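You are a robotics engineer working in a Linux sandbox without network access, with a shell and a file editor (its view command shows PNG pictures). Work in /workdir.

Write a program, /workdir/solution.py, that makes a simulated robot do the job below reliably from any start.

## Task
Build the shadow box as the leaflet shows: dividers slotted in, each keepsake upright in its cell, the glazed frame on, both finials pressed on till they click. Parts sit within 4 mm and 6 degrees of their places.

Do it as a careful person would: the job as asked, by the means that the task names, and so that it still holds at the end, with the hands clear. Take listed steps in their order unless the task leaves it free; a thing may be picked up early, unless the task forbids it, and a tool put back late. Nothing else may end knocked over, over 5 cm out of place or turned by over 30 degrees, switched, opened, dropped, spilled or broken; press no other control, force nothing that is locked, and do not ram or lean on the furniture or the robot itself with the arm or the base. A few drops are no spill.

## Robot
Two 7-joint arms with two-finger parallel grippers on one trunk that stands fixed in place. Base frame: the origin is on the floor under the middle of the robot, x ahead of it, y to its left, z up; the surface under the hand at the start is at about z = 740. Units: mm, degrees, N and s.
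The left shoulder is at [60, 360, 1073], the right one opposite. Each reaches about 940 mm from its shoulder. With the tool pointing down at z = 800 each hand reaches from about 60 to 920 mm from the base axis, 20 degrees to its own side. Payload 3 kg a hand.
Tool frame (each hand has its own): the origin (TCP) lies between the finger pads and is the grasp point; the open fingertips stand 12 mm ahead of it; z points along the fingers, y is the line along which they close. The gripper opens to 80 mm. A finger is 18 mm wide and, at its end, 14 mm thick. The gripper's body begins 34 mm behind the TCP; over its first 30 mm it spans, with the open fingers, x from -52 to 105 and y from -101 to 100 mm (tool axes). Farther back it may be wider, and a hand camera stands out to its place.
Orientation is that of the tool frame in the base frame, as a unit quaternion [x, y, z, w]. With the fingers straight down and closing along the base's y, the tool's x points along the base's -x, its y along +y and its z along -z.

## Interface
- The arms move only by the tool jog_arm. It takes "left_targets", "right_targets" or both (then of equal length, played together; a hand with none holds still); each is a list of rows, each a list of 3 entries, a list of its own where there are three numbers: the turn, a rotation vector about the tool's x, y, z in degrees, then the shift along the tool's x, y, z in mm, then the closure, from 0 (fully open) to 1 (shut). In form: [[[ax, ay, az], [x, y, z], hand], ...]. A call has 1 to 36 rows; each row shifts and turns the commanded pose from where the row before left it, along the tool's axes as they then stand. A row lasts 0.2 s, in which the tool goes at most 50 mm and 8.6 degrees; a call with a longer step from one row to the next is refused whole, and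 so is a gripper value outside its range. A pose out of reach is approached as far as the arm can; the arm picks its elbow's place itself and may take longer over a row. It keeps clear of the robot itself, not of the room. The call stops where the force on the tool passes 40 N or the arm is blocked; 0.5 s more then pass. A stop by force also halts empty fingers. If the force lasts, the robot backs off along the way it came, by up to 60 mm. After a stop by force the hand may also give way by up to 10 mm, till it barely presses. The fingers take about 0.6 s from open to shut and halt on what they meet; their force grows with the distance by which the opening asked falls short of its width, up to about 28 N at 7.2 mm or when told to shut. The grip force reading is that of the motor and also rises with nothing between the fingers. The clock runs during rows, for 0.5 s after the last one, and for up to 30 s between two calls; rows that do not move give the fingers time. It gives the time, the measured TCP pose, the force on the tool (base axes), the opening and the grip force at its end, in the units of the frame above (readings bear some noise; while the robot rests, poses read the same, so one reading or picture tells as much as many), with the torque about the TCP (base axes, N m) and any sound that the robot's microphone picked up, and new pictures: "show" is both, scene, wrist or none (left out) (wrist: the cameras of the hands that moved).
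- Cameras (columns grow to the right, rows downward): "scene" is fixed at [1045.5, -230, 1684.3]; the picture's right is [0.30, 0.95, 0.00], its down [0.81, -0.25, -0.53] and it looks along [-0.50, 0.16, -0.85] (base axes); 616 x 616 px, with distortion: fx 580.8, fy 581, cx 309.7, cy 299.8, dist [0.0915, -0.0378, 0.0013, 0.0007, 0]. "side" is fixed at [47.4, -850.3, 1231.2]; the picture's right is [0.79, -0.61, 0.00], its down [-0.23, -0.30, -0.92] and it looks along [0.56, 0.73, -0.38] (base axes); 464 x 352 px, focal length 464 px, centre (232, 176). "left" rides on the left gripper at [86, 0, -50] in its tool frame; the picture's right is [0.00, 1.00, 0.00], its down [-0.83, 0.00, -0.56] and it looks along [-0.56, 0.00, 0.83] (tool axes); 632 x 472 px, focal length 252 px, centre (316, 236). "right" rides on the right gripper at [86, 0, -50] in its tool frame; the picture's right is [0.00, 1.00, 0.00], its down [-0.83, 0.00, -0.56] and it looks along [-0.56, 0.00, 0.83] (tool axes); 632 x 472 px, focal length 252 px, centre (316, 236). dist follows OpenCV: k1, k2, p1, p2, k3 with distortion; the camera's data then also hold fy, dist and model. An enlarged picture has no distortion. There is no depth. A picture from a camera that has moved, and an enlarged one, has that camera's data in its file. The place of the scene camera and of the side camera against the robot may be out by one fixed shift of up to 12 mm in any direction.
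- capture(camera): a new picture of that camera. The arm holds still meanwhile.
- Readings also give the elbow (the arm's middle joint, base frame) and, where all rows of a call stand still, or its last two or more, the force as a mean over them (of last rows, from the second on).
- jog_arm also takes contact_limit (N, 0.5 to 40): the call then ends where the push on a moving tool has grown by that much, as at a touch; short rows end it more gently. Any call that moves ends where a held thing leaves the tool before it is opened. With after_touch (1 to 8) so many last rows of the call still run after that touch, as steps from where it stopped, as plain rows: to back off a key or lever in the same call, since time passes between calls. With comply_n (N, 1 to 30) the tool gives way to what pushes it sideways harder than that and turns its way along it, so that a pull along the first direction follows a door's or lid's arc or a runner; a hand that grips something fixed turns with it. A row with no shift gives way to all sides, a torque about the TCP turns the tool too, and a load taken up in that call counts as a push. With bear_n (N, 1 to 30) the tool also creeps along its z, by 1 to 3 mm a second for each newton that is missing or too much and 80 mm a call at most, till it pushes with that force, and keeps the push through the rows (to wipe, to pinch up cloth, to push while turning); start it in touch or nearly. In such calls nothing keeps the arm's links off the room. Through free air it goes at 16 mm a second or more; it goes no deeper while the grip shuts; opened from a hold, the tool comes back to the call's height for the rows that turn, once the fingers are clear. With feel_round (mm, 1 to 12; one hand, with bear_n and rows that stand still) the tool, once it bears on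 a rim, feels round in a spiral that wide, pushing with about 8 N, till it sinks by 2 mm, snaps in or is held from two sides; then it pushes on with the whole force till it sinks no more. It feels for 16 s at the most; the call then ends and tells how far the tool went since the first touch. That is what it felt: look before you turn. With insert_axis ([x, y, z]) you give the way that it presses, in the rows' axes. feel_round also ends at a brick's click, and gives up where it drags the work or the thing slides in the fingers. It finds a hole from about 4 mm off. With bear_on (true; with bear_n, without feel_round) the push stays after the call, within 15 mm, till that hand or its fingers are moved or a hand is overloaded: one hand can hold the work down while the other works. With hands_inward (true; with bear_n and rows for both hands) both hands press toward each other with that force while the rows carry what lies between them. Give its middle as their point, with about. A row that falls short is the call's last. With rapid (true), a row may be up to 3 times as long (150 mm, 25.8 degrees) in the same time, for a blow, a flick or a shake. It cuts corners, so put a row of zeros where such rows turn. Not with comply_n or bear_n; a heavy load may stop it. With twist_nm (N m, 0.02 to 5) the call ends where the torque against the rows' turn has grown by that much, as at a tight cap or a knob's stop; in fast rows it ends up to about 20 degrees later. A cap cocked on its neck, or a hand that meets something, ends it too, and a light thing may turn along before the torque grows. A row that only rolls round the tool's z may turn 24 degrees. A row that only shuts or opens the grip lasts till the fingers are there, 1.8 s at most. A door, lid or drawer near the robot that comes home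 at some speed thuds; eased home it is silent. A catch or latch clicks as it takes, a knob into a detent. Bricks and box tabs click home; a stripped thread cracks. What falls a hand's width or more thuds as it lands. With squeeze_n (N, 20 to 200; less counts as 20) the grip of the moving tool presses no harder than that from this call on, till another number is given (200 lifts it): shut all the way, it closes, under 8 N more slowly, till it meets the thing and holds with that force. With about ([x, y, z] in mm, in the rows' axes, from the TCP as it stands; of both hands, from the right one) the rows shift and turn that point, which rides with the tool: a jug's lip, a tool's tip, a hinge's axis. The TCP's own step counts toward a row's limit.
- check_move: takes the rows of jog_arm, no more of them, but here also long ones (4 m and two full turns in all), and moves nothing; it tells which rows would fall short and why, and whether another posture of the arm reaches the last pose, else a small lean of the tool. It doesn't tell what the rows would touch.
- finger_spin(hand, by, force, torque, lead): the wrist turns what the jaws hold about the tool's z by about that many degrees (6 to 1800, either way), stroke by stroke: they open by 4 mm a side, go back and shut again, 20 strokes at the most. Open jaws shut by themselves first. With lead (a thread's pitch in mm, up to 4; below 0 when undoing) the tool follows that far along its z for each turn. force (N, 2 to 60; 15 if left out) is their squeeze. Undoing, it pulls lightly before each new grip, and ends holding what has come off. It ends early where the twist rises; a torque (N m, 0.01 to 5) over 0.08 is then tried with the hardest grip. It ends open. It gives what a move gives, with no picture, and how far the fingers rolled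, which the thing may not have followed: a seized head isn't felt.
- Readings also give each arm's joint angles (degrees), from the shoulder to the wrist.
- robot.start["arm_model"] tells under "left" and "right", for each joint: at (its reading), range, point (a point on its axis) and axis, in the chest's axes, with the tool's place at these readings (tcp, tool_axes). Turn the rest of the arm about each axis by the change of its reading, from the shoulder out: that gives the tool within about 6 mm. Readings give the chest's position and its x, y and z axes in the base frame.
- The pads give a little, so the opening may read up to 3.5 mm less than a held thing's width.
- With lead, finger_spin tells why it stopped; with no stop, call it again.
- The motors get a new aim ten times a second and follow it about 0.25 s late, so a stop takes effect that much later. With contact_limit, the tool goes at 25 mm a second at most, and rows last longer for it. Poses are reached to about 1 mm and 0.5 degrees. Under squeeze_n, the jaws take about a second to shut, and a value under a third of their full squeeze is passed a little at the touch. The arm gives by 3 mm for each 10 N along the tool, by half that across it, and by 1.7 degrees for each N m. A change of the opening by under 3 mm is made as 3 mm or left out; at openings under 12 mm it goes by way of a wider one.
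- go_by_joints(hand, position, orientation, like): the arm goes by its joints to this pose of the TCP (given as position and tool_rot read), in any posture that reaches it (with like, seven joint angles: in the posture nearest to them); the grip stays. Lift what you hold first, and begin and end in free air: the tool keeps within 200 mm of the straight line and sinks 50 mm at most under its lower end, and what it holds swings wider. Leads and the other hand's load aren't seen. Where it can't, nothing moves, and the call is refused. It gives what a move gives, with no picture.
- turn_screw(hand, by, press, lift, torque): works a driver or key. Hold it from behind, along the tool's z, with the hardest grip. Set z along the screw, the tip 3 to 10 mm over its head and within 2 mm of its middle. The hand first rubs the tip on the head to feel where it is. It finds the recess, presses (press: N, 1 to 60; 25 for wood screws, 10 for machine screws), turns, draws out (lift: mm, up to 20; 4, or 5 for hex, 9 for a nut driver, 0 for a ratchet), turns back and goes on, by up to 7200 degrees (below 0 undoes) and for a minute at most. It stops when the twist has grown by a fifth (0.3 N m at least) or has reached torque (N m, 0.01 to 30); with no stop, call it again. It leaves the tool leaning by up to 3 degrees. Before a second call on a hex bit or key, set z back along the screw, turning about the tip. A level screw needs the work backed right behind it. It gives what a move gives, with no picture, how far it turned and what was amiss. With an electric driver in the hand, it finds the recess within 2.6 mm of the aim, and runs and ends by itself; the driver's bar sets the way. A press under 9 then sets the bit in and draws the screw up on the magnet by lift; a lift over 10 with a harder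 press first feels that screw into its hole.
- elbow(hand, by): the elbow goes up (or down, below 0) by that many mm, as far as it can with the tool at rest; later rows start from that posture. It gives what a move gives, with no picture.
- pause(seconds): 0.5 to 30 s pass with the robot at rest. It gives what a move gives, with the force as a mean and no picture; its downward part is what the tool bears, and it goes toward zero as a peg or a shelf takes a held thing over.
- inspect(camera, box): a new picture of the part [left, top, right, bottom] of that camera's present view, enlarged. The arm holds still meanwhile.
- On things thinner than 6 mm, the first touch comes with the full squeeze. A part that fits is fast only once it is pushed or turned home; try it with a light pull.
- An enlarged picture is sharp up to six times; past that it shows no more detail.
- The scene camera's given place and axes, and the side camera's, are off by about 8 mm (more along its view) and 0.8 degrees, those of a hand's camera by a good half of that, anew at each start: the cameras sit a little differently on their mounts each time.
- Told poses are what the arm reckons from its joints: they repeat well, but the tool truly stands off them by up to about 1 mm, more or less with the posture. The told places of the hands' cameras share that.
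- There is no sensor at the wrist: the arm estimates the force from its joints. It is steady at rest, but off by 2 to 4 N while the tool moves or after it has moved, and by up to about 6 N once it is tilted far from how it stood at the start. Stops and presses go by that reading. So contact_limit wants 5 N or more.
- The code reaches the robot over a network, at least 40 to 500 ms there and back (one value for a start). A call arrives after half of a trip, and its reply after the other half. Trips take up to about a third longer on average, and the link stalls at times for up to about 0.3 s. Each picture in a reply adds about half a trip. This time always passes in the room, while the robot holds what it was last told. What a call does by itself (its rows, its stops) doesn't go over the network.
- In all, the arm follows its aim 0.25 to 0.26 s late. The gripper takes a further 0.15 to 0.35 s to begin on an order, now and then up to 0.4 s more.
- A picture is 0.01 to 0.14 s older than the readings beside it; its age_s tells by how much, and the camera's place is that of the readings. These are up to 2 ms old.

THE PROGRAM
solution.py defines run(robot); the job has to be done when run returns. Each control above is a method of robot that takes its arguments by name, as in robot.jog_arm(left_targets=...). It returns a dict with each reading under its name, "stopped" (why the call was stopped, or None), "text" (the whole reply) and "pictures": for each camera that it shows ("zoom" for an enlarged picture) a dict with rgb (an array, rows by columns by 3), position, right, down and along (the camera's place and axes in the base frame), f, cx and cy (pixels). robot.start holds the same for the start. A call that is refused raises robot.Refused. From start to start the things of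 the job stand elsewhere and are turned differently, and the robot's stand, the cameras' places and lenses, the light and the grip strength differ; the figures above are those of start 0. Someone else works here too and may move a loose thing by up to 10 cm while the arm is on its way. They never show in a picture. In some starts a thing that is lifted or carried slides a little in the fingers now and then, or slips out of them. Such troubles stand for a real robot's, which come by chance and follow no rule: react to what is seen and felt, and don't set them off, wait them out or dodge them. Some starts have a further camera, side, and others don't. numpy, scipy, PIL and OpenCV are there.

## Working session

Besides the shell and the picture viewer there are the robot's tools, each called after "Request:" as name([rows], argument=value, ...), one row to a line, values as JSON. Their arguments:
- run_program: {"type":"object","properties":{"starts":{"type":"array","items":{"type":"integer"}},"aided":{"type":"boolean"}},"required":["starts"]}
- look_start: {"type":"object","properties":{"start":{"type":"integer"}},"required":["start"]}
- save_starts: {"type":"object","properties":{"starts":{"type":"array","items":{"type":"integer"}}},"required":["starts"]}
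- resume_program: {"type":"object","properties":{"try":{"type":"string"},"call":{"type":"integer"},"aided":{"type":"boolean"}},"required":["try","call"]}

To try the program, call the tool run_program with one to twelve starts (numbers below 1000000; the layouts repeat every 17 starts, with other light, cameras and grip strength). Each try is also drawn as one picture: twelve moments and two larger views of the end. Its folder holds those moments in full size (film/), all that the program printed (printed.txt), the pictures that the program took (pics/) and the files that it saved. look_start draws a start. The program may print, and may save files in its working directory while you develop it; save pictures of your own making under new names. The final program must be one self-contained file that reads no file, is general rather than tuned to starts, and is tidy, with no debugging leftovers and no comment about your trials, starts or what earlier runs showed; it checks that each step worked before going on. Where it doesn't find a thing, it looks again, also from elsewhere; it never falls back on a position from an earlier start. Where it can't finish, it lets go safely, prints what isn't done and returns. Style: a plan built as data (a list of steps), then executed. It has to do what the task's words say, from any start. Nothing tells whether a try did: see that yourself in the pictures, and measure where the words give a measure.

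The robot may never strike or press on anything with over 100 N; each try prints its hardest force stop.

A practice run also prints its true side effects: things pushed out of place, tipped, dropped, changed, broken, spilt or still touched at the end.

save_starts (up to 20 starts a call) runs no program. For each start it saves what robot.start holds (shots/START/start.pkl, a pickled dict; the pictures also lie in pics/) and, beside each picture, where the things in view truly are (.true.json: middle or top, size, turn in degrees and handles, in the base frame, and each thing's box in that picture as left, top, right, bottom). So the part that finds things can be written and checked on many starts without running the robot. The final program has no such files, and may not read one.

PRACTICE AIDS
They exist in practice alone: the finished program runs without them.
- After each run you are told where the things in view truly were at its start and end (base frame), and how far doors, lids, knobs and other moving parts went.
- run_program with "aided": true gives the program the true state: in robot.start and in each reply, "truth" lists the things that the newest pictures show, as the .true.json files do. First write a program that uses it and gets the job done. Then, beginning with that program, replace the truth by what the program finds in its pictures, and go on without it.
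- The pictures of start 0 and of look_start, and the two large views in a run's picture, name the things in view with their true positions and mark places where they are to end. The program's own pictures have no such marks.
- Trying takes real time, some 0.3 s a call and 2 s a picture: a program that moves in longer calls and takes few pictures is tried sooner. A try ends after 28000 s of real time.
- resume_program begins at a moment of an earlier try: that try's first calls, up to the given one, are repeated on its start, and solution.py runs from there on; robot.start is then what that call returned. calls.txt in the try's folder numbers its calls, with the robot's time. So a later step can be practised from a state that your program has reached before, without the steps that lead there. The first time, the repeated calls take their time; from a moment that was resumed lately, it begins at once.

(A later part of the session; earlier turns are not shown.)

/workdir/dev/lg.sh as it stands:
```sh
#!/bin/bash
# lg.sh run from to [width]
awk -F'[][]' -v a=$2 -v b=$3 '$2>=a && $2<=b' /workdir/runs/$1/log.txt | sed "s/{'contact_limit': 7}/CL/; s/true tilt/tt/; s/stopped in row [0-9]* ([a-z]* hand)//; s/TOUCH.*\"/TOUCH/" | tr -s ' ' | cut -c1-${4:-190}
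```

```bash
cd /workdir && cat src/p8*
```

```text
# ---------------------------------------------------------------- moving about and looking


def stance(ahead, aside, up, lean, yaw=0):
    """Where the tool stands to look at something, relative to that."""
    return Pose.level(0, 0, 0, yaw) @ Pose((ahead, aside, up), pointing_down(0, lean))


OVERVIEW = [stance(70, 0, 200, -15)]
WIDE_STANCES = [stance(70, aside, 200, -15) for aside in (-70, 70)]
ROUND_STANCES = [stance(0, 75, 100, 0), stance(35, 0, 120, -15), stance(0, -75, 100, 0)]
SIDE_STANCES = [stance(-40, 0, 75, 12, yaw) for yaw in (-75, 75)]
BOX_STANCES = [stance(35, 75, 165, -15), stance(35, -75, 165, -15)]
ASTRAY_STANCES = [stance(35, 100, 150, -15), stance(70, 0, 165, -15), stance(35, -100, 150, -15)]
CALIBRATION = [(-28, 0, 195, 0, -45), (25, 0, 190, -15, 0), (-70, 0, 175, 18, 0), (-8, 0, 182, 0, 60),
               (-15, 0, 200, 0, 125)]


class Surveyor:
    """Moves the hands over the table and keeps the scene up to date from what they see."""

    def __init__(self, robot):
        self.arms = [Arm(robot, 'left'), Arm(robot, 'right')]
        self.scene, self.active = Scene(), None

    # ------------------------------------------------------------ travel

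    def aloft(self, arm, pose):
        """The pose raised, if need be, till the hand and what it holds clear all that stands."""
        outline = [pose(hand_outline(arm.width))]
        held = arm.load and arm.load.thing
        if held:
            outline.append((pose @ arm.load.pose)(held.kind.points))
        highest = self.scene.obstacles(held)[:, 2].max(initial=MAT_Z + 53)
        return pose.shifted(Z * max(0, highest + 9 - np.vstack(outline)[:, 2].min()))

    def way(self, arm, goal, start=None):
        """Up, across and down; a hand that tips far does so at the height of the higher end."""
        ends = [self.aloft(arm, pose) for pose in (start or arm.aim, goal)]
        if angle_between(*(end.R[:, 2] for end in ends)) > 40:
            ends = [end.at_height(max(end.p[2] for end in ends)) for end in ends]
        return [*ends, goal]

    def go(self, arm, *way, **options):
        """A move that is to meet nothing."""
        if stop := arm.move(*way, **options):
            raise Setback(stop)

    def stops(self, arm, goal):
        """Where to halt on the way. Far out, where a wall may be, the hand doesn't turn much,
        and a long way outward is broken: either would swing the elbow out."""
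        start, end, _ = self.way(arm, goal)
        out = [max(0, pose.p[1] * arm.side - 280) for pose in (start, end)]
        if max(out) > 70 and np.linalg.norm(arm.attitude(end) - arm.attitude(start)) > 55:
            return [pose.shifted(-Y * arm.side * far) for pose, far in zip((start, end), out)]
        outward = (end.p - start.p)[1] * arm.side
        if outward > 200 and end.p[1] * arm.side > 200:
            return [end.shifted((start.p - end.p) * 90 / outward)]
        return []

    def unwind(self, arm):
        """A wound-up arm goes back to a plain posture, high over the table and only with both hands empty."""
        if arm.wound_up and not any(one.load for one in self.arms):
            if arm.move(self.aloft(arm, arm.aim), arm.aim.at_height(980)):
                arm.move(self.aloft(arm, arm.aim), Pose((560, 200 * arm.side, 980), arm.aim.R))
            if arm.measured.p[2] > 920:
                arm.unwind()

    def cross(self, arm, goal, **options):
        """Go to the goal over all that stands."""
        self.unwind(arm)
        arm.raise_elbow()
        for stop in self.stops(arm, goal):
            self.go(arm, *self.way(arm, stop), **options)
            arm.raise_elbow()
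        self.go(arm, *self.way(arm, goal), **options)

    def park(self, arm):
        rest = Pose((590, 410 * arm.side, 950), pointing_down())
        if np.linalg.norm(arm.aim.p - rest.p) > 20:
            self.cross(arm, rest)

    def make_way_for(self, arm):
        self.active = arm
        for other in self.arms:
            if other is not arm:
                self.park(other)
        self.unwind(arm)

    def travel(self, arm, goal, **options):
        self.make_way_for(arm)
        self.cross(arm, goal, rest=3, **options)
        if np.linalg.norm(arm.measured.p - goal.p) > 6:
            arm.aim = arm.measured
            raise Setback(f'the {arm.name} hand fell short')

    # ------------------------------------------------------------ looking

    def vantages(self, arm, target, stances, yaw=0):
        """The stances round the target that the arm can take, tipped toward or from it as need be."""
        axis = unit(np.cross(Z, target - arm.shoulder))
        obstacles = self.scene.obstacles()
        poses = []
        for one in stances:
            tipped = (Pose(target, turn(axis * tip) @ turn(Z * yaw)) @ one for tip in (0, -8, 8, -16, 16, -24, 24))
            poses += itertools.islice((pose for pose in tipped if arm.reaches(pose) and
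                                       self.scene.room(pose, OPEN, obstacles) > 15), 1)
        return poses

    def views(self, arm, poses, points=None):
        views = []
        for pose in poses:
            arm.width = OPEN
            self.travel(arm, pose)
            views.append(arm.look(points))
        return views

    def views_of(self, target, stances, yaws=(0,), points=None, arms=None):
        """Views of the target from as many of the stances as one hand can take."""
        arms = sorted(arms or self.arms, key=lambda arm: -arm.side * target[1] - 220 * (arm is self.active))
        choices = [(arm, self.vantages(arm, target, stances, yaw)) for arm in arms for yaw in yaws]
        for arm, poses in sorted(choices, key=lambda choice: -len(choice[1])):
            self.make_way_for(arm)
            if poses and arm.can_follow([self.aloft(arm, arm.aim), *poses]):
                return self.views(arm, poses, points)
        return []

    def sweep(self, shift=0):
        """Views of the whole mat and its surroundings."""
        spots = [(side * (across + shift), along + shift) for side in SIDES
                 for across, along in ((380, 110), (380, -70), (120, -70), (120, 110))]
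        return [view for spot in spots for view in self.views_of(self.scene.mat((*spot, 8)), OVERVIEW)]

    def chart(self, views, masks):
        """A map of the mat and the table beside it."""
        extent = self.scene.mat(corners((-570, 570), (-180, 210), (0,)))
        return Map(views, extent.min(0), extent.max(0), 2, masks)

    # ------------------------------------------------------------ first bearings

    def get_bearings(self):
        for shift in (0, 70, -50):
            try:
                views = self.find_mat(shift)
                self.find_case(views)
                self.scene.mat = fit_edges(MAT, self.scene.mat, views, 14)[0]
                self.find_parts(self.sweep() + views)
                return
            except Setback as setback:
                reason = setback
        raise reason

    def find_mat(self, shift):
        """Find the mat, and take its grey for each camera's white balance."""
        views = []
        for arm in self.arms:
            poses = [Pose((460 + shift, y * arm.side, 1020), pointing_down(0, -15)) for y in (340, 110)]
            views += self.views(arm, poses)
        score, mat = Map(views, (200, -650), (950, 650), 5).seek_box(MAT, TABLE_Z, range(84, 97, 3))[0]
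        if score < 0.3:
            raise Setback('the mat was not found')
        points = mat(corners(range(-400, 401, 8), range(-150, 151, 8), (MAT.height,)))
        for arm in self.arms:
            colours = np.vstack([view.sample(view.raw * view.clear_of()[..., None], view.project(points))
                                 for view in views if view.arm is arm])
            arm.white_balance = 1 / np.nanmedian(colours / (colours.mean(1, keepdims=True) + 1e-3), 0)
        self.scene.mat = mat
        return views

    def find_case(self, views):
        """Find the case, calibrate both cameras on it, and tell by its ring which way it faces."""
        case = self.chart(views, []).seek_box(CASE, MAT_Z)[0][1]
        close_views = []
        for arm in reversed(self.arms):
            stances = [stance(*numbers, -arm.side * yaw) for *numbers, yaw in CALIBRATION]
            own = self.views(arm, self.vantages(arm, case(CASE.middle), stances), case(CASE.hull * 1.25))
            guesses = [case @ Pose.level(0, 0, 0, yaw) for yaw in (0, 90)]
            case, quality, arm.mount = best_fit(calibrate(arm, guess, own) for guess in guesses)
            if quality < 0.65 or len(own) < 4:
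                arm.mount = Pose()
                raise Setback(f'the {arm.name} camera did not make out the case')
            close_views += own
        ends = [case @ symmetry for symmetry in CASE.turns]
        gold = []
        for end in ends:
            ring = end(RING + CIRCLE[:13] * 8.5)
            gold.append(max(np.nan_to_num(view.sample(GOLD.match(view.colours(250)), view.project(ring))).mean()
                            for view in close_views))
        if abs(gold[0] - gold[1]) < 0.15:
            raise Setback('the ring of the case was not found')
        self.scene.case.pose = ends[np.argmax(gold)].at_height(MAT_Z)

    def find_parts(self, views):
        scene = self.scene
        for kinds in ([FRAME], [LONG_DIVIDER, SHORT_DIVIDER]):
            chart = self.chart(views, scene.masks())
            for part in scene.parts:
                if part.kind in kinds:
                    self.assign(part, chart)
        dividers = [part.pose for part in scene.known() if isinstance(part.kind, Divider)]
        if dividers:
            scene.rack.pose = Pose(np.mean([pose.p for pose in dividers], 0), dividers[0].R).at_height(MAT_Z)
        chart = self.chart(views, scene.masks())
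        for part in scene.parts:
            if isinstance(part.kind, Round):
                self.assign(part, chart)

    def assign(self, thing, chart, avoid=()):
        """Put the thing at the likeliest place on the map that is not spoken for."""
        kind = thing.kind
        if isinstance(kind, Round):
            candidates = chart.seek_round(kind, self.scene.ground(chart.at(0)))
        elif thing.astray and thing is not self.scene.landmark:
            candidates = chart.seek_fallen(kind)
        else:
            base = thing.pose.p[2] if thing.place else RACK_Z if isinstance(kind, Divider) else MAT_Z
            candidates = chart.seek_box(kind, base)
        taken = [other.middle for other in self.scene.known(thing)
                 if other.kind in (kind, WATCH, REEL, NEST) and not self.scene.under_glass(other)]
        for score, pose in candidates:
            if score > 0.12 and all(np.linalg.norm((pose(kind.middle) - spot)[:2]) > 16 for spot in (*taken, *avoid)):
                if thing is self.scene.landmark:
                    pose = Pose.level(*pose.p, wrapped(pose.yaw, thing.pose.yaw, 180))
                thing.pose = pose
                return True
        return False

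    # ------------------------------------------------------------ one thing

    def examine(self, thing, first_yaw=0):
        """Fix the thing's pose from close by; if it is not where it was, look ever farther round."""
        scene, last, empty = self.scene, thing.pose, []
        if last and self.look_closely(thing, first_yaw):
            return
        thing.astray = True
        for search, yaw in enumerate((40, 0, 80, 40)):
            if last and search == 0:
                views = self.views_of(last(thing.kind.middle), WIDE_STANCES)
            else:
                views = self.sweep(20 * (search - 2))
            masks = [] if thing.kind in (CASE, FRAME) else scene.masks(thing, look_inside=search % 2)
            for _ in range(3 if search else 2):
                if views and self.assign(thing, self.chart(views, masks), empty):
                    if self.look_closely(thing, yaw):
                        return
                    empty.append(thing.middle)
            thing.pose = last
            if search == 0:
                empty.clear()
        raise Setback(f'the {thing.kind.name} was not found')

    def look_closely(self, thing, yaw, arms=None):
        kind = thing.kind
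        if isinstance(kind, Round):
            loose_finial = kind is FINIAL and thing.middle[2] < MAT_Z + 40
            stances = ROUND_STANCES + SIDE_STANCES if loose_finial else ROUND_STANCES
            views = self.views_of(thing.middle, stances, (yaw, -yaw), thing.middle + SPHERE * 38)
        else:
            yaws, stances = (yaw, yaw + 45, yaw - 45), BOX_STANCES
            if isinstance(kind, Divider):
                yaws = sorted((wrapped(thing.pose.yaw + flip) for flip in (0, 180)), key=abs)
                stances = ASTRAY_STANCES if thing.astray else stances
            surroundings = thing.pose(kind.hull + (15 + 20 * thing.astray) * np.sign(kind.hull - kind.middle))
            views = self.views_of(thing.middle, stances, yaws, surroundings, arms)
        if len(views) < 2:
            return False
        if isinstance(kind, Round):
            pose = self.fit_round(thing, views)
            if pose and pose.tilt > 9 and stances is ROUND_STANCES:
                middle = pose(kind.middle)
                views += self.views_of(middle, SIDE_STANCES, (yaw, -yaw), middle + SPHERE * 38, [views[0].arm])
                pose = self.fit_round(thing, views)
        elif thing is self.scene.landmark:
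            pose = self.fit_box(thing, thing.pose, views)
        else:
            pose = not thing.astray and self.fit_box(thing, thing.pose, views) or self.fit_fallen(thing, views)
        if pose is None:
            return False
        thing.views = views
        self.scene.update(thing, pose)
        return True

    def patches(self, thing, views, reach):
        return [Patch(view, thing.kind, thing.pose, reach, self.scene.hiding(thing, view.camera.p))
                for view in views]

    def shift_of(self, thing, views):
        """The shift of a round thing from its pose in these views; a long one if they don't show it."""
        patches, fits = self.patches(thing, views, 7), []
        for guess in (climb(patches, thing.pose, (3, 3, 0, 0, 0)), thing.pose):
            for patch in patches:
                patch.learn(guess, 1.5)
            pose = climb(patches, guess, (1, 1, 0, 0, 0))
            if max(patch.likeness(pose) for patch in patches) < 0.8:
                break
            fits.append((pose.p - thing.pose.p, evidence(patches, pose)))
        return best_fit(fits)[0] if fits else 50 * Z

    def fit_round(self, thing, views):
        kind = thing.kind

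        def leaning(near):
            return filter(None, (self.scene.astride(kind, near, shift) for shift in range(-16, 17, 2)))

        patches = self.patches(thing, views, 12)
        pose = fit_round(patches, thing.pose, 12, leaning)
        if kind is FINIAL or thing.astray:
            settled = self.settle(kind, patches, pose)
            if kind is FINIAL or evidence(patches, settled) > 0.96 * evidence(patches, pose):
                pose = settled
        if kind is REEL and pose.tilt > 90:     # both its ends look alike
            pose = kind.lying(pose(kind.middle), -pose.R[:, 2])
        if np.median([patch.likeness(pose) for patch in patches]) < 1.2 or not self.scene.could_rest(thing, pose):
            return None
        if pose.tilt < 45 and (tipped := self.scene.astride(kind, pose)):
            tipped = climb(patches, tipped, (1, 1, 0, 0, 0))
            tipped = climb(patches, self.scene.astride(kind, tipped) or tipped, (0.5, 0.5, 0, 0, 0))
            if evidence(patches, tipped) > (1 if kind is FINIAL else 0.92) * evidence(patches, pose):
                return tipped
        if pose.tilt < 9:
            pose = climb(patches, kind.lying(pose(kind.middle), Z), (0.5, 0.5, 0.5, 0, 0))
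        return kind.lying(pose(kind.middle), pose.R[:, 2])

    def settle(self, kind, patches, pose):
        """The likeliest way to rest on the ground here; a plain shape or a shadow can mislead a free fit."""
        middle = pose(kind.middle)
        grounds = np.unique(self.scene.ground(middle + CIRCLE * 4).round())
        levels = [z for z in grounds if -7 < middle[2] - kind.middle[2] - z < (7 if kind is FINIAL else 11)]
        guesses = [kind.lying(middle, turn(axis * tilt) @ Z) for tilt in kind.rests
                   for axis in (CIRCLE[::2] if tilt % 180 else [X])]
        if levels:
            guesses = [guess.shifted(Z * (z - guess(kind.points)[:, 2].min())) for guess in guesses for z in levels]
        fits = (climb(patches, guess, (1, 1, 0 if levels else 1, 0, 0)) for guess in guesses)
        best = max(fits, key=lambda fit: evidence(patches, fit))
        return climb(patches, best, (0.5, 0.5, 0, 8 * (45 < best.tilt < 170), 0))

    def fit_fallen(self, thing, views):
        """A box that has gone astray is found by its colour; unless it has toppled, its edges then tell more."""
        patches = self.patches(thing, views, 30)
        pose = fit_fallen(patches, thing.pose)
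        likeness = np.median([patch.likeness(pose) for patch in patches])
        if likeness > 0.6 and (thing.kind is FRAME or pose.tilt < 15):
            return self.fit_box(thing, pose, views) or (pose if likeness > 1.2 else None)
        return pose if likeness > 1.2 else None

    def fit_box(self, thing, start, views):
        """A box is taken to lie level at its usual height unless the views clearly tell otherwise."""
        kind = thing.kind
        level = Pose.level(*start.p[:2], self.scene.rest_height(kind, start), start.yaw)
        pose, quality = best_fit(fit_edges(kind, level, views, reach) for reach in (9, 36))
        if thing is not self.scene.landmark:
            leeway = (20, 20, 5, 2 if kind is FRAME else 0.01, 4, 10)
            free, free_quality = best_fit(fit_edges(kind, guess, views, 14, leeway) for guess in (start, pose))
            difference = np.abs(free(kind.hull) - pose(kind.hull))[:, 2].max()
            if difference > (2.5 if kind is FRAME else 8) and free_quality > quality:
                pose, quality = free, free_quality
        return pose if quality > 0.4 else None
```

```bash
cd /workdir && dev/lg.sh 056_start199 940 1185 170 | grep -v -E 'edges|align|elbow|check' | head -120
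```

```text
[945] examined case [489.7 1.2 748. ] yaw -90.0 tilt 0.0 ERR [0.2 0.2 0.5] tt 0 yaw -90.0
[952] round ink bottle [948, 950, 952] shift [-0.6 -0.3 0. ] tilt 0 like [2.6 2.5 2.5] ERR [-0. 0.6 0.6] tt 0 yaw 104.0
[952] examined ink bottle [548. -65.4 754.1] yaw 0.0 tilt 0.0 ERR [-0. 0.6 0.6] tt 0 yaw 104.0
[952] misplacement [0.6 0.1]
[952] STEP 5 stand in the watch face at (0, 58)
[959] round watch face [955, 957, 959] shift [ 1.2 0.7 -0. ] tilt 1 like [2.4 2.2 2.3] ERR [ 1.2 1.1 -0. ] tt 0 yaw -98.0
[959] examined watch face [549. 8. 753.6] yaw 0.0 tilt 0.0 ERR [1. 1. 0.1] tt 0 yaw -98.0
[959] misplacement [7. 0.4]
[959] misplacement [7. 0.4]
[959] SLIDE watch face [-1.4 -6.9 0.4]
[971] jog left CL [549.5, 9.7, 780.0] F [0.2, 2.0, 1.8] w 0.0 [": TOUCH]
[972] jog left {'contact_limit': 12} [548.8, 6.6, 779.9] F [-0.4, 1.9, 3.9] w 0.0 [": TOUCH]
[978] examined case [489.5 0.8 748. ] yaw -89.6 tilt 0.0 ERR [0. 0.8 0.5] tt 0 yaw -90.0
[985] round watch face [981, 983, 985] shift [-0.1 6.1 -0.1] tilt 1 like [2.5 2.2 2.3] ERR [-0.4 0.3 0.4] tt 0 yaw -98.0
[985] examined watch face [547.7 7.5 753.9] yaw 0.0 tilt 0.0 ERR [-0.3 0.5 0.4] tt 0 yaw -98.0
[985] misplacement [6.3 0.1]
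[985] misplacement [6.3 0.1]
[985] SLIDE watch face [-0.1 -6.3 0.1]
[992] jog left CL [547.1, 9.5, 780.0] F [0.1, 2.7, 1.4] w 0.0 [": TOUCH]
[993] jog left {'contact_limit': 12} [547.8, 5.8, 779.7] F [0.3, 1.5, 4.8] w 0.0 [": TOUCH]
[999] examined case [489.7 0.8 748. ] yaw -89.6 tilt 0.0 ERR [0.2 0.9 0.5] tt 0 yaw -90.0
[1006] round watch face [1002, 1004, 1006] shift [ 0. 5.8 -0.2] tilt 1 like [2.5 2.1 2.3] ERR [-0.5 -0. 0.3] tt 0 yaw -98.0
[1006] examined watch face [547.4 6.9 753.9] yaw 0.0 tilt 0.0 ERR [-0.6 -0.1 0.4] tt 0 yaw -98.0
[1006] misplacement [5.7 0.1]
[1006] misplacement [5.7 0.1]
[1006] SLIDE watch face [ 0.2 -5.7 0.1]
[1010] jog left CL [548.1, 8.7, 779.9] F [0.0, 2.0, 1.4] w 0.0 [": TOUCH]
[1011] jog left {'contact_limit': 12} [547.9, 6.6, 780.0] F [-0.1, 1.5, 3.2] w 0.0 [": TOUCH]
[1017] examined case [489.6 0.6 748. ] yaw -89.6 tilt 0.0 ERR [0.1 0.7 0.5] tt 0 yaw -90.0
[1024] round watch face [1020, 1022, 1024] shift [-0. 5.6 -0.3] tilt 1 like [2.5 2.2 2.3] ERR [-0.4 0.8 0.2] tt 0 yaw -98.0
[1024] examined watch face [547.4 6.7 754. ] yaw 0.0 tilt 0.0 ERR [-0.6 0.7 0.5] tt 0 yaw -98.0
[1024] misplacement [5.7 0. ]
[1024] misplacement [5.7 0. ]
[1024] SLIDE watch face [ 0.2 -5.7 -0. ]
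[1029] jog left CL [547.6, 9.4, 780.0] F [-0.2, 2.4, 1.9] w 0.0 [": TOUCH]
[1030] jog left {'contact_limit': 12} [547.8, 7.4, 779.9] F [0.2, 3.8, 4.2] w 0.0 [": TOUCH]
[1036] examined case [489.7 0.7 748. ] yaw -89.6 tilt 0.0 ERR [0.2 0.8 0.5] tt 0 yaw -90.0
[1043] round watch face [1039, 1041, 1043] shift [ 0.4 4.9 -0.7] tilt 1 like [2.4 2.2 2.3] ERR [-0. -0.1 -0.2] tt 0 yaw -97.0
[1043] examined watch face [547.8 5.9 753.6] yaw 0.0 tilt 0.0 ERR [-0.2 -0.1 0.1] tt 0 yaw -97.0
[1043] misplacement [4.8 0.4]
[1043] misplacement [4.8 0.4]
[1043] SLIDE watch face [-0.2 -4.8 0.4]
[1050] jog left CL [547.5, 8.4, 780.0] F [0.8, 2.5, 1.7] w 0.0 [": TOUCH]
[1051] jog left {'contact_limit': 12} [548.1, 5.9, 780.1] F [0.4, 1.1, 3.2] w 0.0 [": TOUCH]
[1057] examined case [489.7 0.6 748. ] yaw -89.6 tilt 0.0 ERR [0.2 0.7 0.5] tt 0 yaw -90.0
[1064] round watch face [1060, 1062, 1064] shift [ 0.5 4.2 -0.7] tilt 2 like [2.5 2.2 2.3] ERR [ 0.2 0.3 -0.2] tt 0 yaw -97.0
[1064] examined watch face [548. 5.3 753.6] yaw 0.0 tilt 0.0 ERR [0. 0.3 0.1] tt 0 yaw -97.0
[1064] misplacement [4.3 0.4]
[1064] misplacement [4.3 0.4]
[1064] SLIDE watch face [-0.3 -4.3 0.4]
[1069] jog left CL [548.4, 8.0, 780.0] F [-0.4, 1.8, 1.6] w 0.0 [": TOUCH]
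[1070] jog left {'contact_limit': 12} [548.5, 6.1, 779.8] F [-0.3, 1.3, 2.4] w 0.0 [": TOUCH]
[1076] examined case [489.6 0.5 748. ] yaw -89.6 tilt 0.0 ERR [0.1 0.5 0.5] tt 0 yaw -90.0
[1083] round watch face [1079, 1081, 1083] shift [ 0.5 3.6 -0.7] tilt 1 like [2.5 2.2 2.3] ERR [ 0.1 0.6 -0.2] tt 0 yaw -97.0
[1083] examined watch face [548. 4.5 753.4] yaw 0.0 tilt 0.0 ERR [ 0. 0.5 -0.1] tt 0 yaw -97.0
[1083] misplacement [3.7 0.6]
[1083] misplacement [3.7 0.6]
[1083] SLIDE watch face [-0.4 -3.7 0.6]
[1086] jog left CL [548.4, 6.4, 780.2] F [-0.1, 2.0, 1.0] w 0.0 [": TOUCH]
[1087] jog left {'contact_limit': 12} [549.0, 5.0, 779.9] F [-1.3, 1.8, 5.6] w 0.0 [": TOUCH]
[1093] examined case [489.8 0.5 748. ] yaw -89.6 tilt 0.0 ERR [0.3 0.5 0.5] tt 0 yaw -90.0
[1100] round watch face [1096, 1098, 1100] shift [ 0.5 3.8 -0.6] tilt 2 like [2.5 2.2 2.3] ERR [ 0.1 0.6 -0.1] tt 0 yaw -97.0
[1100] examined watch face [548. 4.8 753.6] yaw 0.0 tilt 0.0 ERR [-0. 0.8 0.1] tt 0 yaw -97.0
[1100] misplacement [3.9 0.4]
[1100] misplacement [3.9 0.4]
[1100] SLIDE watch face [-0.2 -3.9 0.4]
[1104] jog left CL [548.2, 7.7, 780.1] F [0.1, 2.5, 2.8] w 0.0 [": TOUCH]
[1105] jog left {'contact_limit': 12} [548.7, 4.2, 779.9] F [0.1, 2.1, 2.8] w 0.0 [": TOUCH]
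[1111] examined case [489.8 0.5 748. ] yaw -89.6 tilt 0.0 ERR [0.3 0.5 0.5] tt 0 yaw -90.0
[1118] round watch face [1114, 1116, 1118] shift [ 0.4 3.6 -0.2] tilt 1 like [2.5 2.2 2.3] ERR [0.2 0.4 0.3] tt 0 yaw -97.0
[1118] examined watch face [548. 4.5 753.9] yaw 0.0 tilt 0.0 ERR [0. 0.5 0.4] tt 0 yaw -97.0
[1118] misplacement [3.7 0.1]
[1118] misplacement [3.7 0.1]
[1118] SLIDE watch face [-0.2 -3.7 0.1]
[1125] jog left CL [548.6, 6.7, 779.9] F [-0.6, 2.6, 2.5] w 0.0 [": TOUCH]
[1126] jog left {'contact_limit': 12} [548.1, 5.4, 780.0] F [-1.5, 2.6, 3.7] w 0.0 [": TOUCH]
[1132] examined case [489.8 0.3 748. ] yaw -89.6 tilt 0.0 ERR [0.3 0.4 0.5] tt 0 yaw -90.0
[1139] round watch face [1135, 1137, 1139] shift [ 0.5 3.5 -0.6] tilt 1 like [2.5 2.2 2.4] ERR [ 0.3 0.3 -0.1] tt 0 yaw -97.0
[1139] examined watch face [548.1 4.5 753.7] yaw 0.0 tilt 0.0 ERR [0.1 0.5 0.2] tt 0 yaw -97.0
[1139] misplacement [3.8 0.3]
[1139] misplacement [3.8 0.3]
[1139] SLIDE watch face [-0.3 -3.8 0.3]
[1142] jog left CL [548.6, 6.1, 780.0] F [-0.7, 2.0, 1.2] w 0.0 [": TOUCH]
[1143] jog left {'contact_limit': 12} [548.3, 3.1, 779.9] F [0.4, 2.9, 0.7] w 0.0 [": TOUCH]
[1149] examined case [489.9 0.4 748. ] yaw -89.7 tilt 0.0 ERR [0.4 0.4 0.5] tt 0 yaw -90.0
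[1156] round watch face [1152, 1154, 1156] shift [ 0.1 3.6 -0.2] tilt 2 like [2.5 2.2 2.3] ERR [-0.1 0.2 0.3] tt 0 yaw -97.0
[1156] examined watch face [547.7 4.4 754.1] yaw 0.0 tilt 0.0 ERR [-0.3 0.4 0.6] tt 0 yaw -97.0
[1156] misplacement [3.7 0.1]
[1156] misplacement [3.7 0.1]
[1156] SLIDE watch face [ 0.2 -3.7 -0.1]
[1159] jog left CL [548.1, 6.2, 780.1] F [-0.5, 2.1, 1.4] w 0.0 [": TOUCH]
[1160] jog left {'contact_limit': 12} [548.5, 5.3, 779.8] F [-0.2, 2.2, 1.9] w 0.0 [": TOUCH]
[1166] examined case [489.9 0.2 748. ] yaw -89.7 tilt 0.0 ERR [0.4 0.2 0.5] tt 0 yaw -90.0
[1173] round watch face [1169, 1171, 1173] shift [ 0.1 3.3 -0.7] tilt 1 like [2.5 2.2 2.4] ERR [ 0. -0. -0.2] tt 0 yaw -98.0
[1173] examined watch face [548. 4. 753.3] yaw 0.0 tilt 0.0 ERR [ 0. -0. -0.2] tt 0 yaw -98.0
[1173] misplacement [3.4 0.7]
[1173] misplacement [3.4 0.7]
[1173] SLIDE watch face [-0.1 -3.4 0.7]
[1177] jog left CL [547.9, 6.8, 780.0] F [0.0, 3.3, 0.9] w 0.0 [": TOUCH]
[1178] jog left {'contact_limit': 12} [548.6, 3.9, 779.8] F [-1.4, 1.9, 3.2] w 0.0 [": TOUCH]
[1179] SETBACK it did not come to rest in its place
[1185] FINAL long divider [ 0.5 -1. -0.5] 0
[1185] FINAL long divider [ 0.5 0. -0.5] 0
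[1185] FINAL short divider [ 0.5 0. -0.5] 0
[1185] FINAL short divider [ 1.5 0. -0.5] 0
[1185] FINAL ink bottle [ 0.5 -1. -0.5] 0
[1185] FINAL watch face [ 0.5 3. -0.5] 0
[1185] FINAL cotton reel [ 2.5 7. -0.5] 0
[1185] FINAL thimble [0.5 8. 0. ] 0
[1185] FINAL rose [0.5 9. 0.2] 0
[1185] FINAL toadstool [ 2.5 10. 0. ] 0
[1185] FINAL nest [0.5 9. 0. ] 0
[1185] FINAL china knob [ 2.5 13. -0.5] 0
[1185] FINAL cog [ 3.5 12. 0. ] 0
[1185] FINAL glazed frame [ 19.5 -272. -33.8] 0
[1185] FINAL finial [-134.5 103. -47. ] 0
[1185] FINAL finial [-134.5 -103. -47. ] 0
```

```bash
cd /workdir && cat src/p0* src/p1* src/p2*
```

```text
"""Build the shadow box: dividers, keepsakes, glazed frame, finials.

The hand cameras are calibrated on the empty case, every part is found by laying a model of
its shape and colour on the pictures, and each step of PLAN is checked before the next begins.
Units: mm, degrees, N.
"""
import contextlib
import itertools
import math
from dataclasses import dataclass

import cv2
import numpy as np
from scipy.ndimage import gaussian_filter, uniform_filter1d
from scipy.optimize import minimize

# ---------------------------------------------------------------- geometry

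X, Y, Z = np.eye(3)
SIDES = np.array([-1, 1])
CIRCLE = np.array([(math.cos(a), math.sin(a), 0) for a in np.radians(np.arange(0, 360, 15))])
SPHERE = np.vstack([np.roll(CIRCLE, k, axis=1) for k in range(3)])


def unit(vector):
    return np.asarray(vector, float) / max(np.linalg.norm(vector), 1e-9)


def turn(vector):
    """The rotation matrix of a rotation vector in degrees."""
    return cv2.Rodrigues(np.radians(np.asarray(vector, float)))[0]


def angle_between(a, b):
    return math.degrees(math.acos(np.clip(unit(a) @ unit(b), -1, 1)))


def heading(vector):
    return math.degrees(math.atan2(vector[1], vector[0]))


def swing(a, b):
    """The rotation vector that takes direction a to direction b by the shortest way."""
    axis = np.cross(a, b)
    return (unit(axis) if np.linalg.norm(axis) > 1e-9 else X) * angle_between(a, b)


def wrapped(angle, middle=0.0, period=360.0):
    return (angle - middle + period / 2) % period - period / 2 + middle


def corners(xs, ys, zs):
    return np.array(list(itertools.product(xs, ys, zs)), float)


class Pose:
    """A rigid placement. Calling it maps points, `@` chains two of them."""

    def __init__(self, p=(0, 0, 0), R=np.eye(3)):
        self.p, self.R = np.array(p, float), R

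    @classmethod
    def level(cls, x, y, z, yaw):
        return cls((x, y, z), turn(Z * yaw))

    def __call__(self, points):
        return np.asarray(points, float) @ self.R.T + self.p

    def __matmul__(self, other):
        return Pose(self(other.p), self.R @ other.R)

    @property
    def inverse(self):
        return Pose(-self.p @ self.R, self.R.T)

    @property
    def yaw(self):
        return heading(self.R[:, 0])

    @property
    def tilt(self):
        return angle_between(self.R[:, 2], Z)

    def shifted(self, shift):
        return Pose(self.p + shift, self.R)

    def at_height(self, z):
        return Pose((*self.p[:2], z), self.R)

    def nudged(self, change):
        """Shifted (first three numbers) and turned (last three) in its own axes."""
        return self @ Pose(change[:3], turn(change[3:]))


def pointing_down(yaw=0.0, lean=0.0):
    """Tool axes with the fingers down; with lean they point ahead, away from the camera's side."""
    return turn(Z * yaw) @ turn(Y * -lean) @ np.diag([-1.0, 1.0, -1.0])


# ---------------------------------------------------------------- the things

TABLE_Z, MAT_Z, RACK_Z = 740.0, 748.0, 753.0
FLOOR, GLASS = 6.0, 2.6     # over the undersides of the case and of the frame
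FINGERTIP = 12.0    # ahead of the TCP


@dataclass(frozen=True)
class Paint:
    """A colour: hue, chroma and log2 brightness against the surroundings, each with its spread."""

    hue: tuple
    chroma: tuple
    light: tuple

    def misfit(self, colours):
        along, across, light = np.moveaxis(colours @ turn(Z * self.hue[0]), -1, 0)
        return (((along - self.chroma[0]) / self.chroma[1]) ** 2 + (across / self.width) ** 2
                + ((light - self.light[0]) / self.light[1]) ** 2)

    @property
    def width(self):
        return 0.02 + max(self.chroma) * math.radians(self.hue[1])

    def match(self, colours):
        return ramp(self.misfit(colours), 12, 4)

    def density(self, colours):
        return (1 + self.misfit(colours) / 10) ** -6.5 / (15 * self.width * self.chroma[1] * self.light[1])


GREEN = Paint((134, 6), (0.43, 0.11), (-0.4, 0.5))
LEAF = Paint((86, 5), (0.37, 0.07), (0.0, 0.5))
BLUE = Paint((223, 5), (0.52, 0.12), (0.1, 0.5))
PURPLE = Paint((272, 4), (0.46, 0.1), (0.15, 0.45))
PINK = Paint((347, 7), (0.44, 0.11), (0.4, 0.5))
ORANGE = Paint((22, 2), (0.72, 0.07), (0.6, 0.45))
RED = Paint((2, 3), (0.63, 0.07), (-0.2, 0.6))
TAN = Paint((28, 2), (0.45, 0.07), (0.3, 0.5))
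BROWN = Paint((25, 4), (0.35, 0.09), (-0.4, 0.4))
GOLD = Paint((38, 3), (0.70, 0.09), (0.0, 0.7))
EGG = Paint((198, 5), (0.21, 0.04), (0.7, 0.45))
WHITE = Paint((10, 25), (0.055, 0.05), (0.8, 0.25))
CREAM = Paint((27, 8), (0.14, 0.04), (0.3, 0.45))
SILVER = Paint((25, 15), (0.05, 0.08), (-0.4, 0.4))
BLACK = Paint((10, 15), (0.05, 0.06), (-1.8, 0.45))
BLACKER_THAN_SHADE = Paint((10, 15), (0.06, 0.07), (-2.0, 0.3))
TEAL = Paint((181, 5), (0.44, 0.09), (-0.1, 0.6))
YELLOW = Paint((39, 2), (0.72, 0.06), (0.1, 0.6))
GILT = Paint((38, 2), (0.61, 0.06), (0.2, 0.6))
GREY = Paint((30, 45), (-0.04, 0.09), (0.0, 0.7))
DARK = Paint((0, 45), (0.04, 0.1), (-1.8, 0.45))


@dataclass(frozen=True)
class Grip:
    """A way to hold a thing: the tool's pose in the thing's axes, and the opening that it reads."""

    pose: Pose
    width: float
    cost: float = 0
    improvised: bool = False    # it suits the thing only as that lies now, and its width is a guess


def strung(corner_points):
    """Points close together along the lines from each of these to the next."""
    ends = np.array(corner_points, float)
    return np.vstack([ends[:1], *(np.linspace(a, b, math.ceil(np.linalg.norm(a - b) / 2) + 1)[1:]
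                                  for a, b in zip(ends, ends[1:]))])


@dataclass(eq=False)
class Round:
    """A kind of thing turned about its upright axis; its origin is the middle of its foot."""

    name: str
    hold: tuple         # height of the fingertips, and the opening there, when held from above
    waist: tuple        # height and opening at the part by which it is held when it lies
    marks: list         # (paint, radius, height) of discs that tell it from afar
    layers: list        # (paint, outline as (radius, height) pairs) of convex layers, lowest first
    catches = ()

    def __post_init__(self):
        self.paints, outlines = zip(*self.layers)
        self.pieces = [(number, self.rings(outline)) for number, outline in enumerate(outlines, 1)]
        self.points, self.solids = np.vstack([self.rings(strung(outline)) for outline in outlines]), []
        self.height, self.foot = self.points[:, 2].max(), outlines[0][0][0]
        self.middle = Z * self.height / 2
        self.radius = np.linalg.norm(self.points - self.middle, axis=1).max()
        self.turns = [Pose.level(0, 0, 0, yaw) for yaw in range(0, 360, 18)]
        self.grips = [self.grip(self.hold[0] + 3 + abs(lean) / 12, self.hold[1], lean, 3, abs(lean) / 3)
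                      for lean in sorted(range(-40, 41, 8), key=abs)]
        self.turning_grips = [self.grip(*self.waist, side * lean, depth, 3 * (6 - depth))
                              for depth in (6, 3) for lean in range(30, 180, 8) for side in SIDES]
        hull = cv2.convexHull(np.vstack([*outlines, [(0, 0), (0, self.height)]]).astype(np.float32))[:, 0]
        sides = [end - start for start, end in zip(hull, np.roll(hull, -1, 0)) if start[0] + end[0] > 0]
        self.rests = [abs(heading(side)) for side in sides if np.linalg.norm(side) > 3.9]   # tilts at which it can lie
        # Upside down, it goes from one hand to another that faces it and closes crosswise.
        crosswise = Grip(Pose.level(0, 0, 0, 90) @ self.grips[0].pose, self.hold[1])
        self.relays = [(self.grip(*self.waist, lean, 4), crosswise) for lean in (180, 162, -162)]
        self.offers = [turn(X * side * 90) @ turn(Z * yaw) for side in SIDES for yaw in (90, -90)]

    @staticmethod
    def rings(outline):
        return np.vstack([CIRCLE * radius + Z * height for radius, height in outline])

    @staticmethod
    def grip(height, width, lean, depth, cost=0):
        R = pointing_down(0, lean)
        return Grip(Pose(Z * height - R[:, 2] * (FINGERTIP - depth), R), width, cost)

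    def lying(self, middle, axis):
        """The pose that puts its middle there and its upright axis along `axis`."""
        R = turn(Z * heading(axis)) @ turn(Y * angle_between(axis, Z))
        return Pose(middle - R @ self.middle, R)


@dataclass(eq=False)
class Box:
    """A kind of rectangular thing; its origin is the middle of its underside, x its long way."""

    name: str
    paint: Paint
    tint: tuple             # weights of red, green and blue by which it stands out
    outside: tuple          # half length, half width and the two heights of the edges that show
    inside: tuple = None    # the same for its hollow
    studs: tuple = ()       # tops of what sticks out of it
    grips: tuple = ()
    catches = relays = offers = ()

    def __post_init__(self):
        self.half, self.height = np.array(self.outside[:2]), self.outside[3]
        self.middle = Z * self.height / 2
        self.turns = [Pose(), Pose.level(0, 0, 0, 180)]
        (x, y), heights = self.half, (0, self.height)
        self.hull = corners(x * SIDES, y * SIDES, heights)
        self.solids, self.paints, self.radius = [self.hull], [self.paint], np.hypot(x, y) + 1
        if self.inside:
            self.solids = [corners(side * np.array(xs), side * np.array(ys), heights) for side in SIDES
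                           for xs, ys in (((-x, x), (self.inside[1], y)), ((self.inside[0], x), (-y, y)))]
        self.pieces = [(1, solid) for solid in self.solids]
        self.tumbles = [0 * Z, *(axis * side * 20 for axis in (X, Y) for side in SIDES)]
        rims = [strung(solid[[1, 3, 7, 5, 1]]) for solid in self.solids]
        self.points = np.vstack([*rims, *(CIRCLE * 3 + stud for stud in self.studs), self.hull])


class Divider(Box):
    """A strip on edge, with two notches that open to its top or its foot."""

    def __init__(self, name, paint, tint, half_length, notch, open_at, catches):
        super().__init__(name, paint, tint, (half_length, 2, 0, 27))
        self.catches = catches      # heights over its seat at which it enters slots
        self.flat = Box(name, paint, tint, (half_length, 13.5, 0, 4))
        self.tumbles = [X * roll for roll in range(0, 180, 36)]
        teeth = (notch + 2.5, half_length), (2.5 - notch, notch - 2.5), (-half_length, -notch - 2.5)
        self.pieces = [(1, corners(xs, (-2, 2), (13.5, open_at))) for xs in teeth]
        self.pieces.append((1, corners(half_length * SIDES, (-2, 2), (13.5, 27 - open_at))))
        self.grips = sorted((self.by_faces(x, yaw, lean) for x in (0, 16, -16, 56, -56) for yaw in (0, 180)
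                             for lean in (0, 10, -10, 20, -20)), key=lambda grip: grip.cost)
        # Lying flat, it is taken by its edges at one end, and the other hand takes the other end.
        self.relays = [(self.by_edges(x, side * (90 + askew), depth), self.by_faces(x - 130, 0, 0))
                       for x in (74, 60) for side in SIDES for askew in (0, 15, -15, 30, -30) for depth in (1, 3, 6)]
        self.offers = [turn(Z * yaw) @ turn(X * roll) for yaw in (90, -90) for roll in (45, -45)]

    @staticmethod
    def by_faces(x, yaw, lean):
        return Grip(Pose((x, 0, 25), pointing_down(yaw, lean)), 3.5, abs(x) / 6 + abs(lean) / 2)

    def by_edges(self, x, roll, depth):
        R = turn(X * roll) @ pointing_down(180)
        askew = math.radians(abs(abs(roll) - 90))
        beyond = depth + 13.5 * math.sin(askew)
        pose = Pose(self.middle + X * x + R[:, 2] * (beyond - FINGERTIP), R)
        return Grip(pose, 27 * math.cos(askew) + 4 * math.sin(askew) - 1, 30 * askew + 6 / depth + (74 - x) / 7)


FRAME_GRIPS = [Grip(Pose((x, y, 16.8), pointing_down(yaw + flip)), 15.6, cost)
               for x, y, yaw, cost in ((0, 91, 0, 0), (103, 0, 90, 12)) for flip in (0, 180)]
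RING = np.array([0, 105.5, 4])

MAT = Box('mat', GREY, (-1, 0, 1), (420, 170, 8, 8))
RACK = Box('rack', BROWN, (1, 0, -1), (65, 70, 0, 16))
CASE = Box('case', DARK, (-0.33, -0.33, -0.33), (108.6, 96.65, 0.5, 34), (96.7, 84.8, 6.7, 33.8),
           studs=((-103, 0, 53), (103, 0, 53), RING))
FRAME = Box('glazed frame', GILT, (0.5, 0.5, -1), (110.7, 98.7, 11.6, 11.6), (95, 83, 11.6, 11.6), grips=FRAME_GRIPS)
LONG_DIVIDER = Divider('long divider', TEAL, (-1, 0.5, 0.5), 100, 33, 27, catches=(28,))
SHORT_DIVIDER = Divider('short divider', YELLOW, (0.3, 0.7, -1), 88, 29, 0, catches=(28, 11.5))

BOTTLE = Round('ink bottle', (17.5, 13.5), (7, 26), [(GREEN, 12, 12)],
               [(GREEN, [(13.3, 0), (13.5, 13.5), (7, 17)]), (GREEN, [(7.3, 17), (7, 25)])])
WATCH = Round('watch face', (5, 34.8), (5, 34.8), [(WHITE, 16, 11)],
              [(SILVER, [(17.8, 0), (18, 9), (17, 11)]), (WHITE, [(16.3, 11)])])
REEL = Round('cotton reel', (18, 26.8), (12.5, 26.8), [(RED, 13, 4), (TAN, 13, 25)],
             [(TAN, [(14, 0), (14, 3)]), (RED, [(12.7, 3), (12.7, 22)]), (TAN, [(14, 22), (14, 25)])])
THIMBLE = Round('thimble', (10, 17.8), (9, 19), [(BLUE, 10, 10)], [(BLUE, [(10.5, 0), (9, 16), (5, 22)])])
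ROSE = Round('rose', (9, 32.2), (9, 32.2), [(PINK, 15, 12)],
             [(LEAF, [(13, 0), (13, 3)]), (PINK, [(8, 3), (17, 10), (16, 14), (10, 17.5)])])
TOADSTOOL = Round('toadstool', (11, 31.2), (14, 31.2), [(ORANGE, 15, 17)],
                  [(CREAM, [(13, 0), (11.5, 3)]), (CREAM, [(7, 3), (7, 11)]),
                   (ORANGE, [(7, 11), (15.5, 12), (16.5, 16), (13, 22.5), (6, 26)])])
NEST = Round('nest', (15, 14.6), (8, 36.6), [(EGG, 7, 19), (BROWN, 18, 10)],
             [(BROWN, [(15, 0), (19, 5), (18.5, 12.5)]), (EGG, [(8, 14), (8, 20), (4, 24)])])
KNOB = Round('china knob', (11, 28.5), (13.5, 28.5), [(PURPLE, 14, 15)],
             [(GOLD, [(11, 0), (11, 2), (6, 3)]), (GOLD, [(6, 3), (6, 9)]),
              (PURPLE, [(6, 9), (15, 10), (15, 17.5), (8, 22), (4, 23)])])
COG = Round('cog', (6, 14.8), (2, 35.6), [(GOLD, 16, 5)],
            [(GOLD, [(17.5, 0), (17.5, 4)]), (GOLD, [(7.5, 4), (7.5, 12)]), (GOLD, [(4, 12)])])
FINIAL = Round('finial', (3.5, 14), (5, 14), [(BLACKER_THAN_SHADE, 7, 7), (BLACK, 7, 7)],
               [(BLACK, [(7.5, 0), (7.5, 8), (6, 13), (2, 17)])])


# ---------------------------------------------------------------- the plan


@dataclass(frozen=True)
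class Step:
    """One step of the leaflet. The place is in the case's axes: x from peg to peg, y to the ring."""

    action: str
    kind: object
    x: float
    y: float
    z: float
    yaw: float = 0

    @property
    def place(self):
        return Pose.level(self.x, self.y, self.z, self.yaw)

    def __str__(self):
        return f"{self.action.replace('_', ' ')} the {self.kind.name} at ({self.x}, {self.y})"


PLAN = [
    Step('slot_in', LONG_DIVIDER, 0, 29, 6),
    Step('slot_in', LONG_DIVIDER, 0, -29, 6),
    Step('slot_in', SHORT_DIVIDER, 33, 0, 6, 90),
    Step('slot_in', SHORT_DIVIDER, -33, 0, 6, 90),
    Step('stand_in', BOTTLE, 66, 58, 6),
    Step('stand_in', WATCH, 0, 58, 6),
    Step('stand_in', REEL, -66, 58, 6),
    Step('stand_in', THIMBLE, 66, 0, 6),
    Step('stand_in', ROSE, 0, 0, 6),
    Step('stand_in', TOADSTOOL, -66, 0, 6),
    Step('stand_in', NEST, 66, -58, 6),
    Step('stand_in', KNOB, 0, -58, 6),
    Step('stand_in', COG, -66, -58, 6),
    Step('lay_on', FRAME, 0, 0, 34),
    Step('press_on', FINIAL, 103, 0, 46.5),
    Step('press_on', FINIAL, -103, 0, 46.5),
]
```

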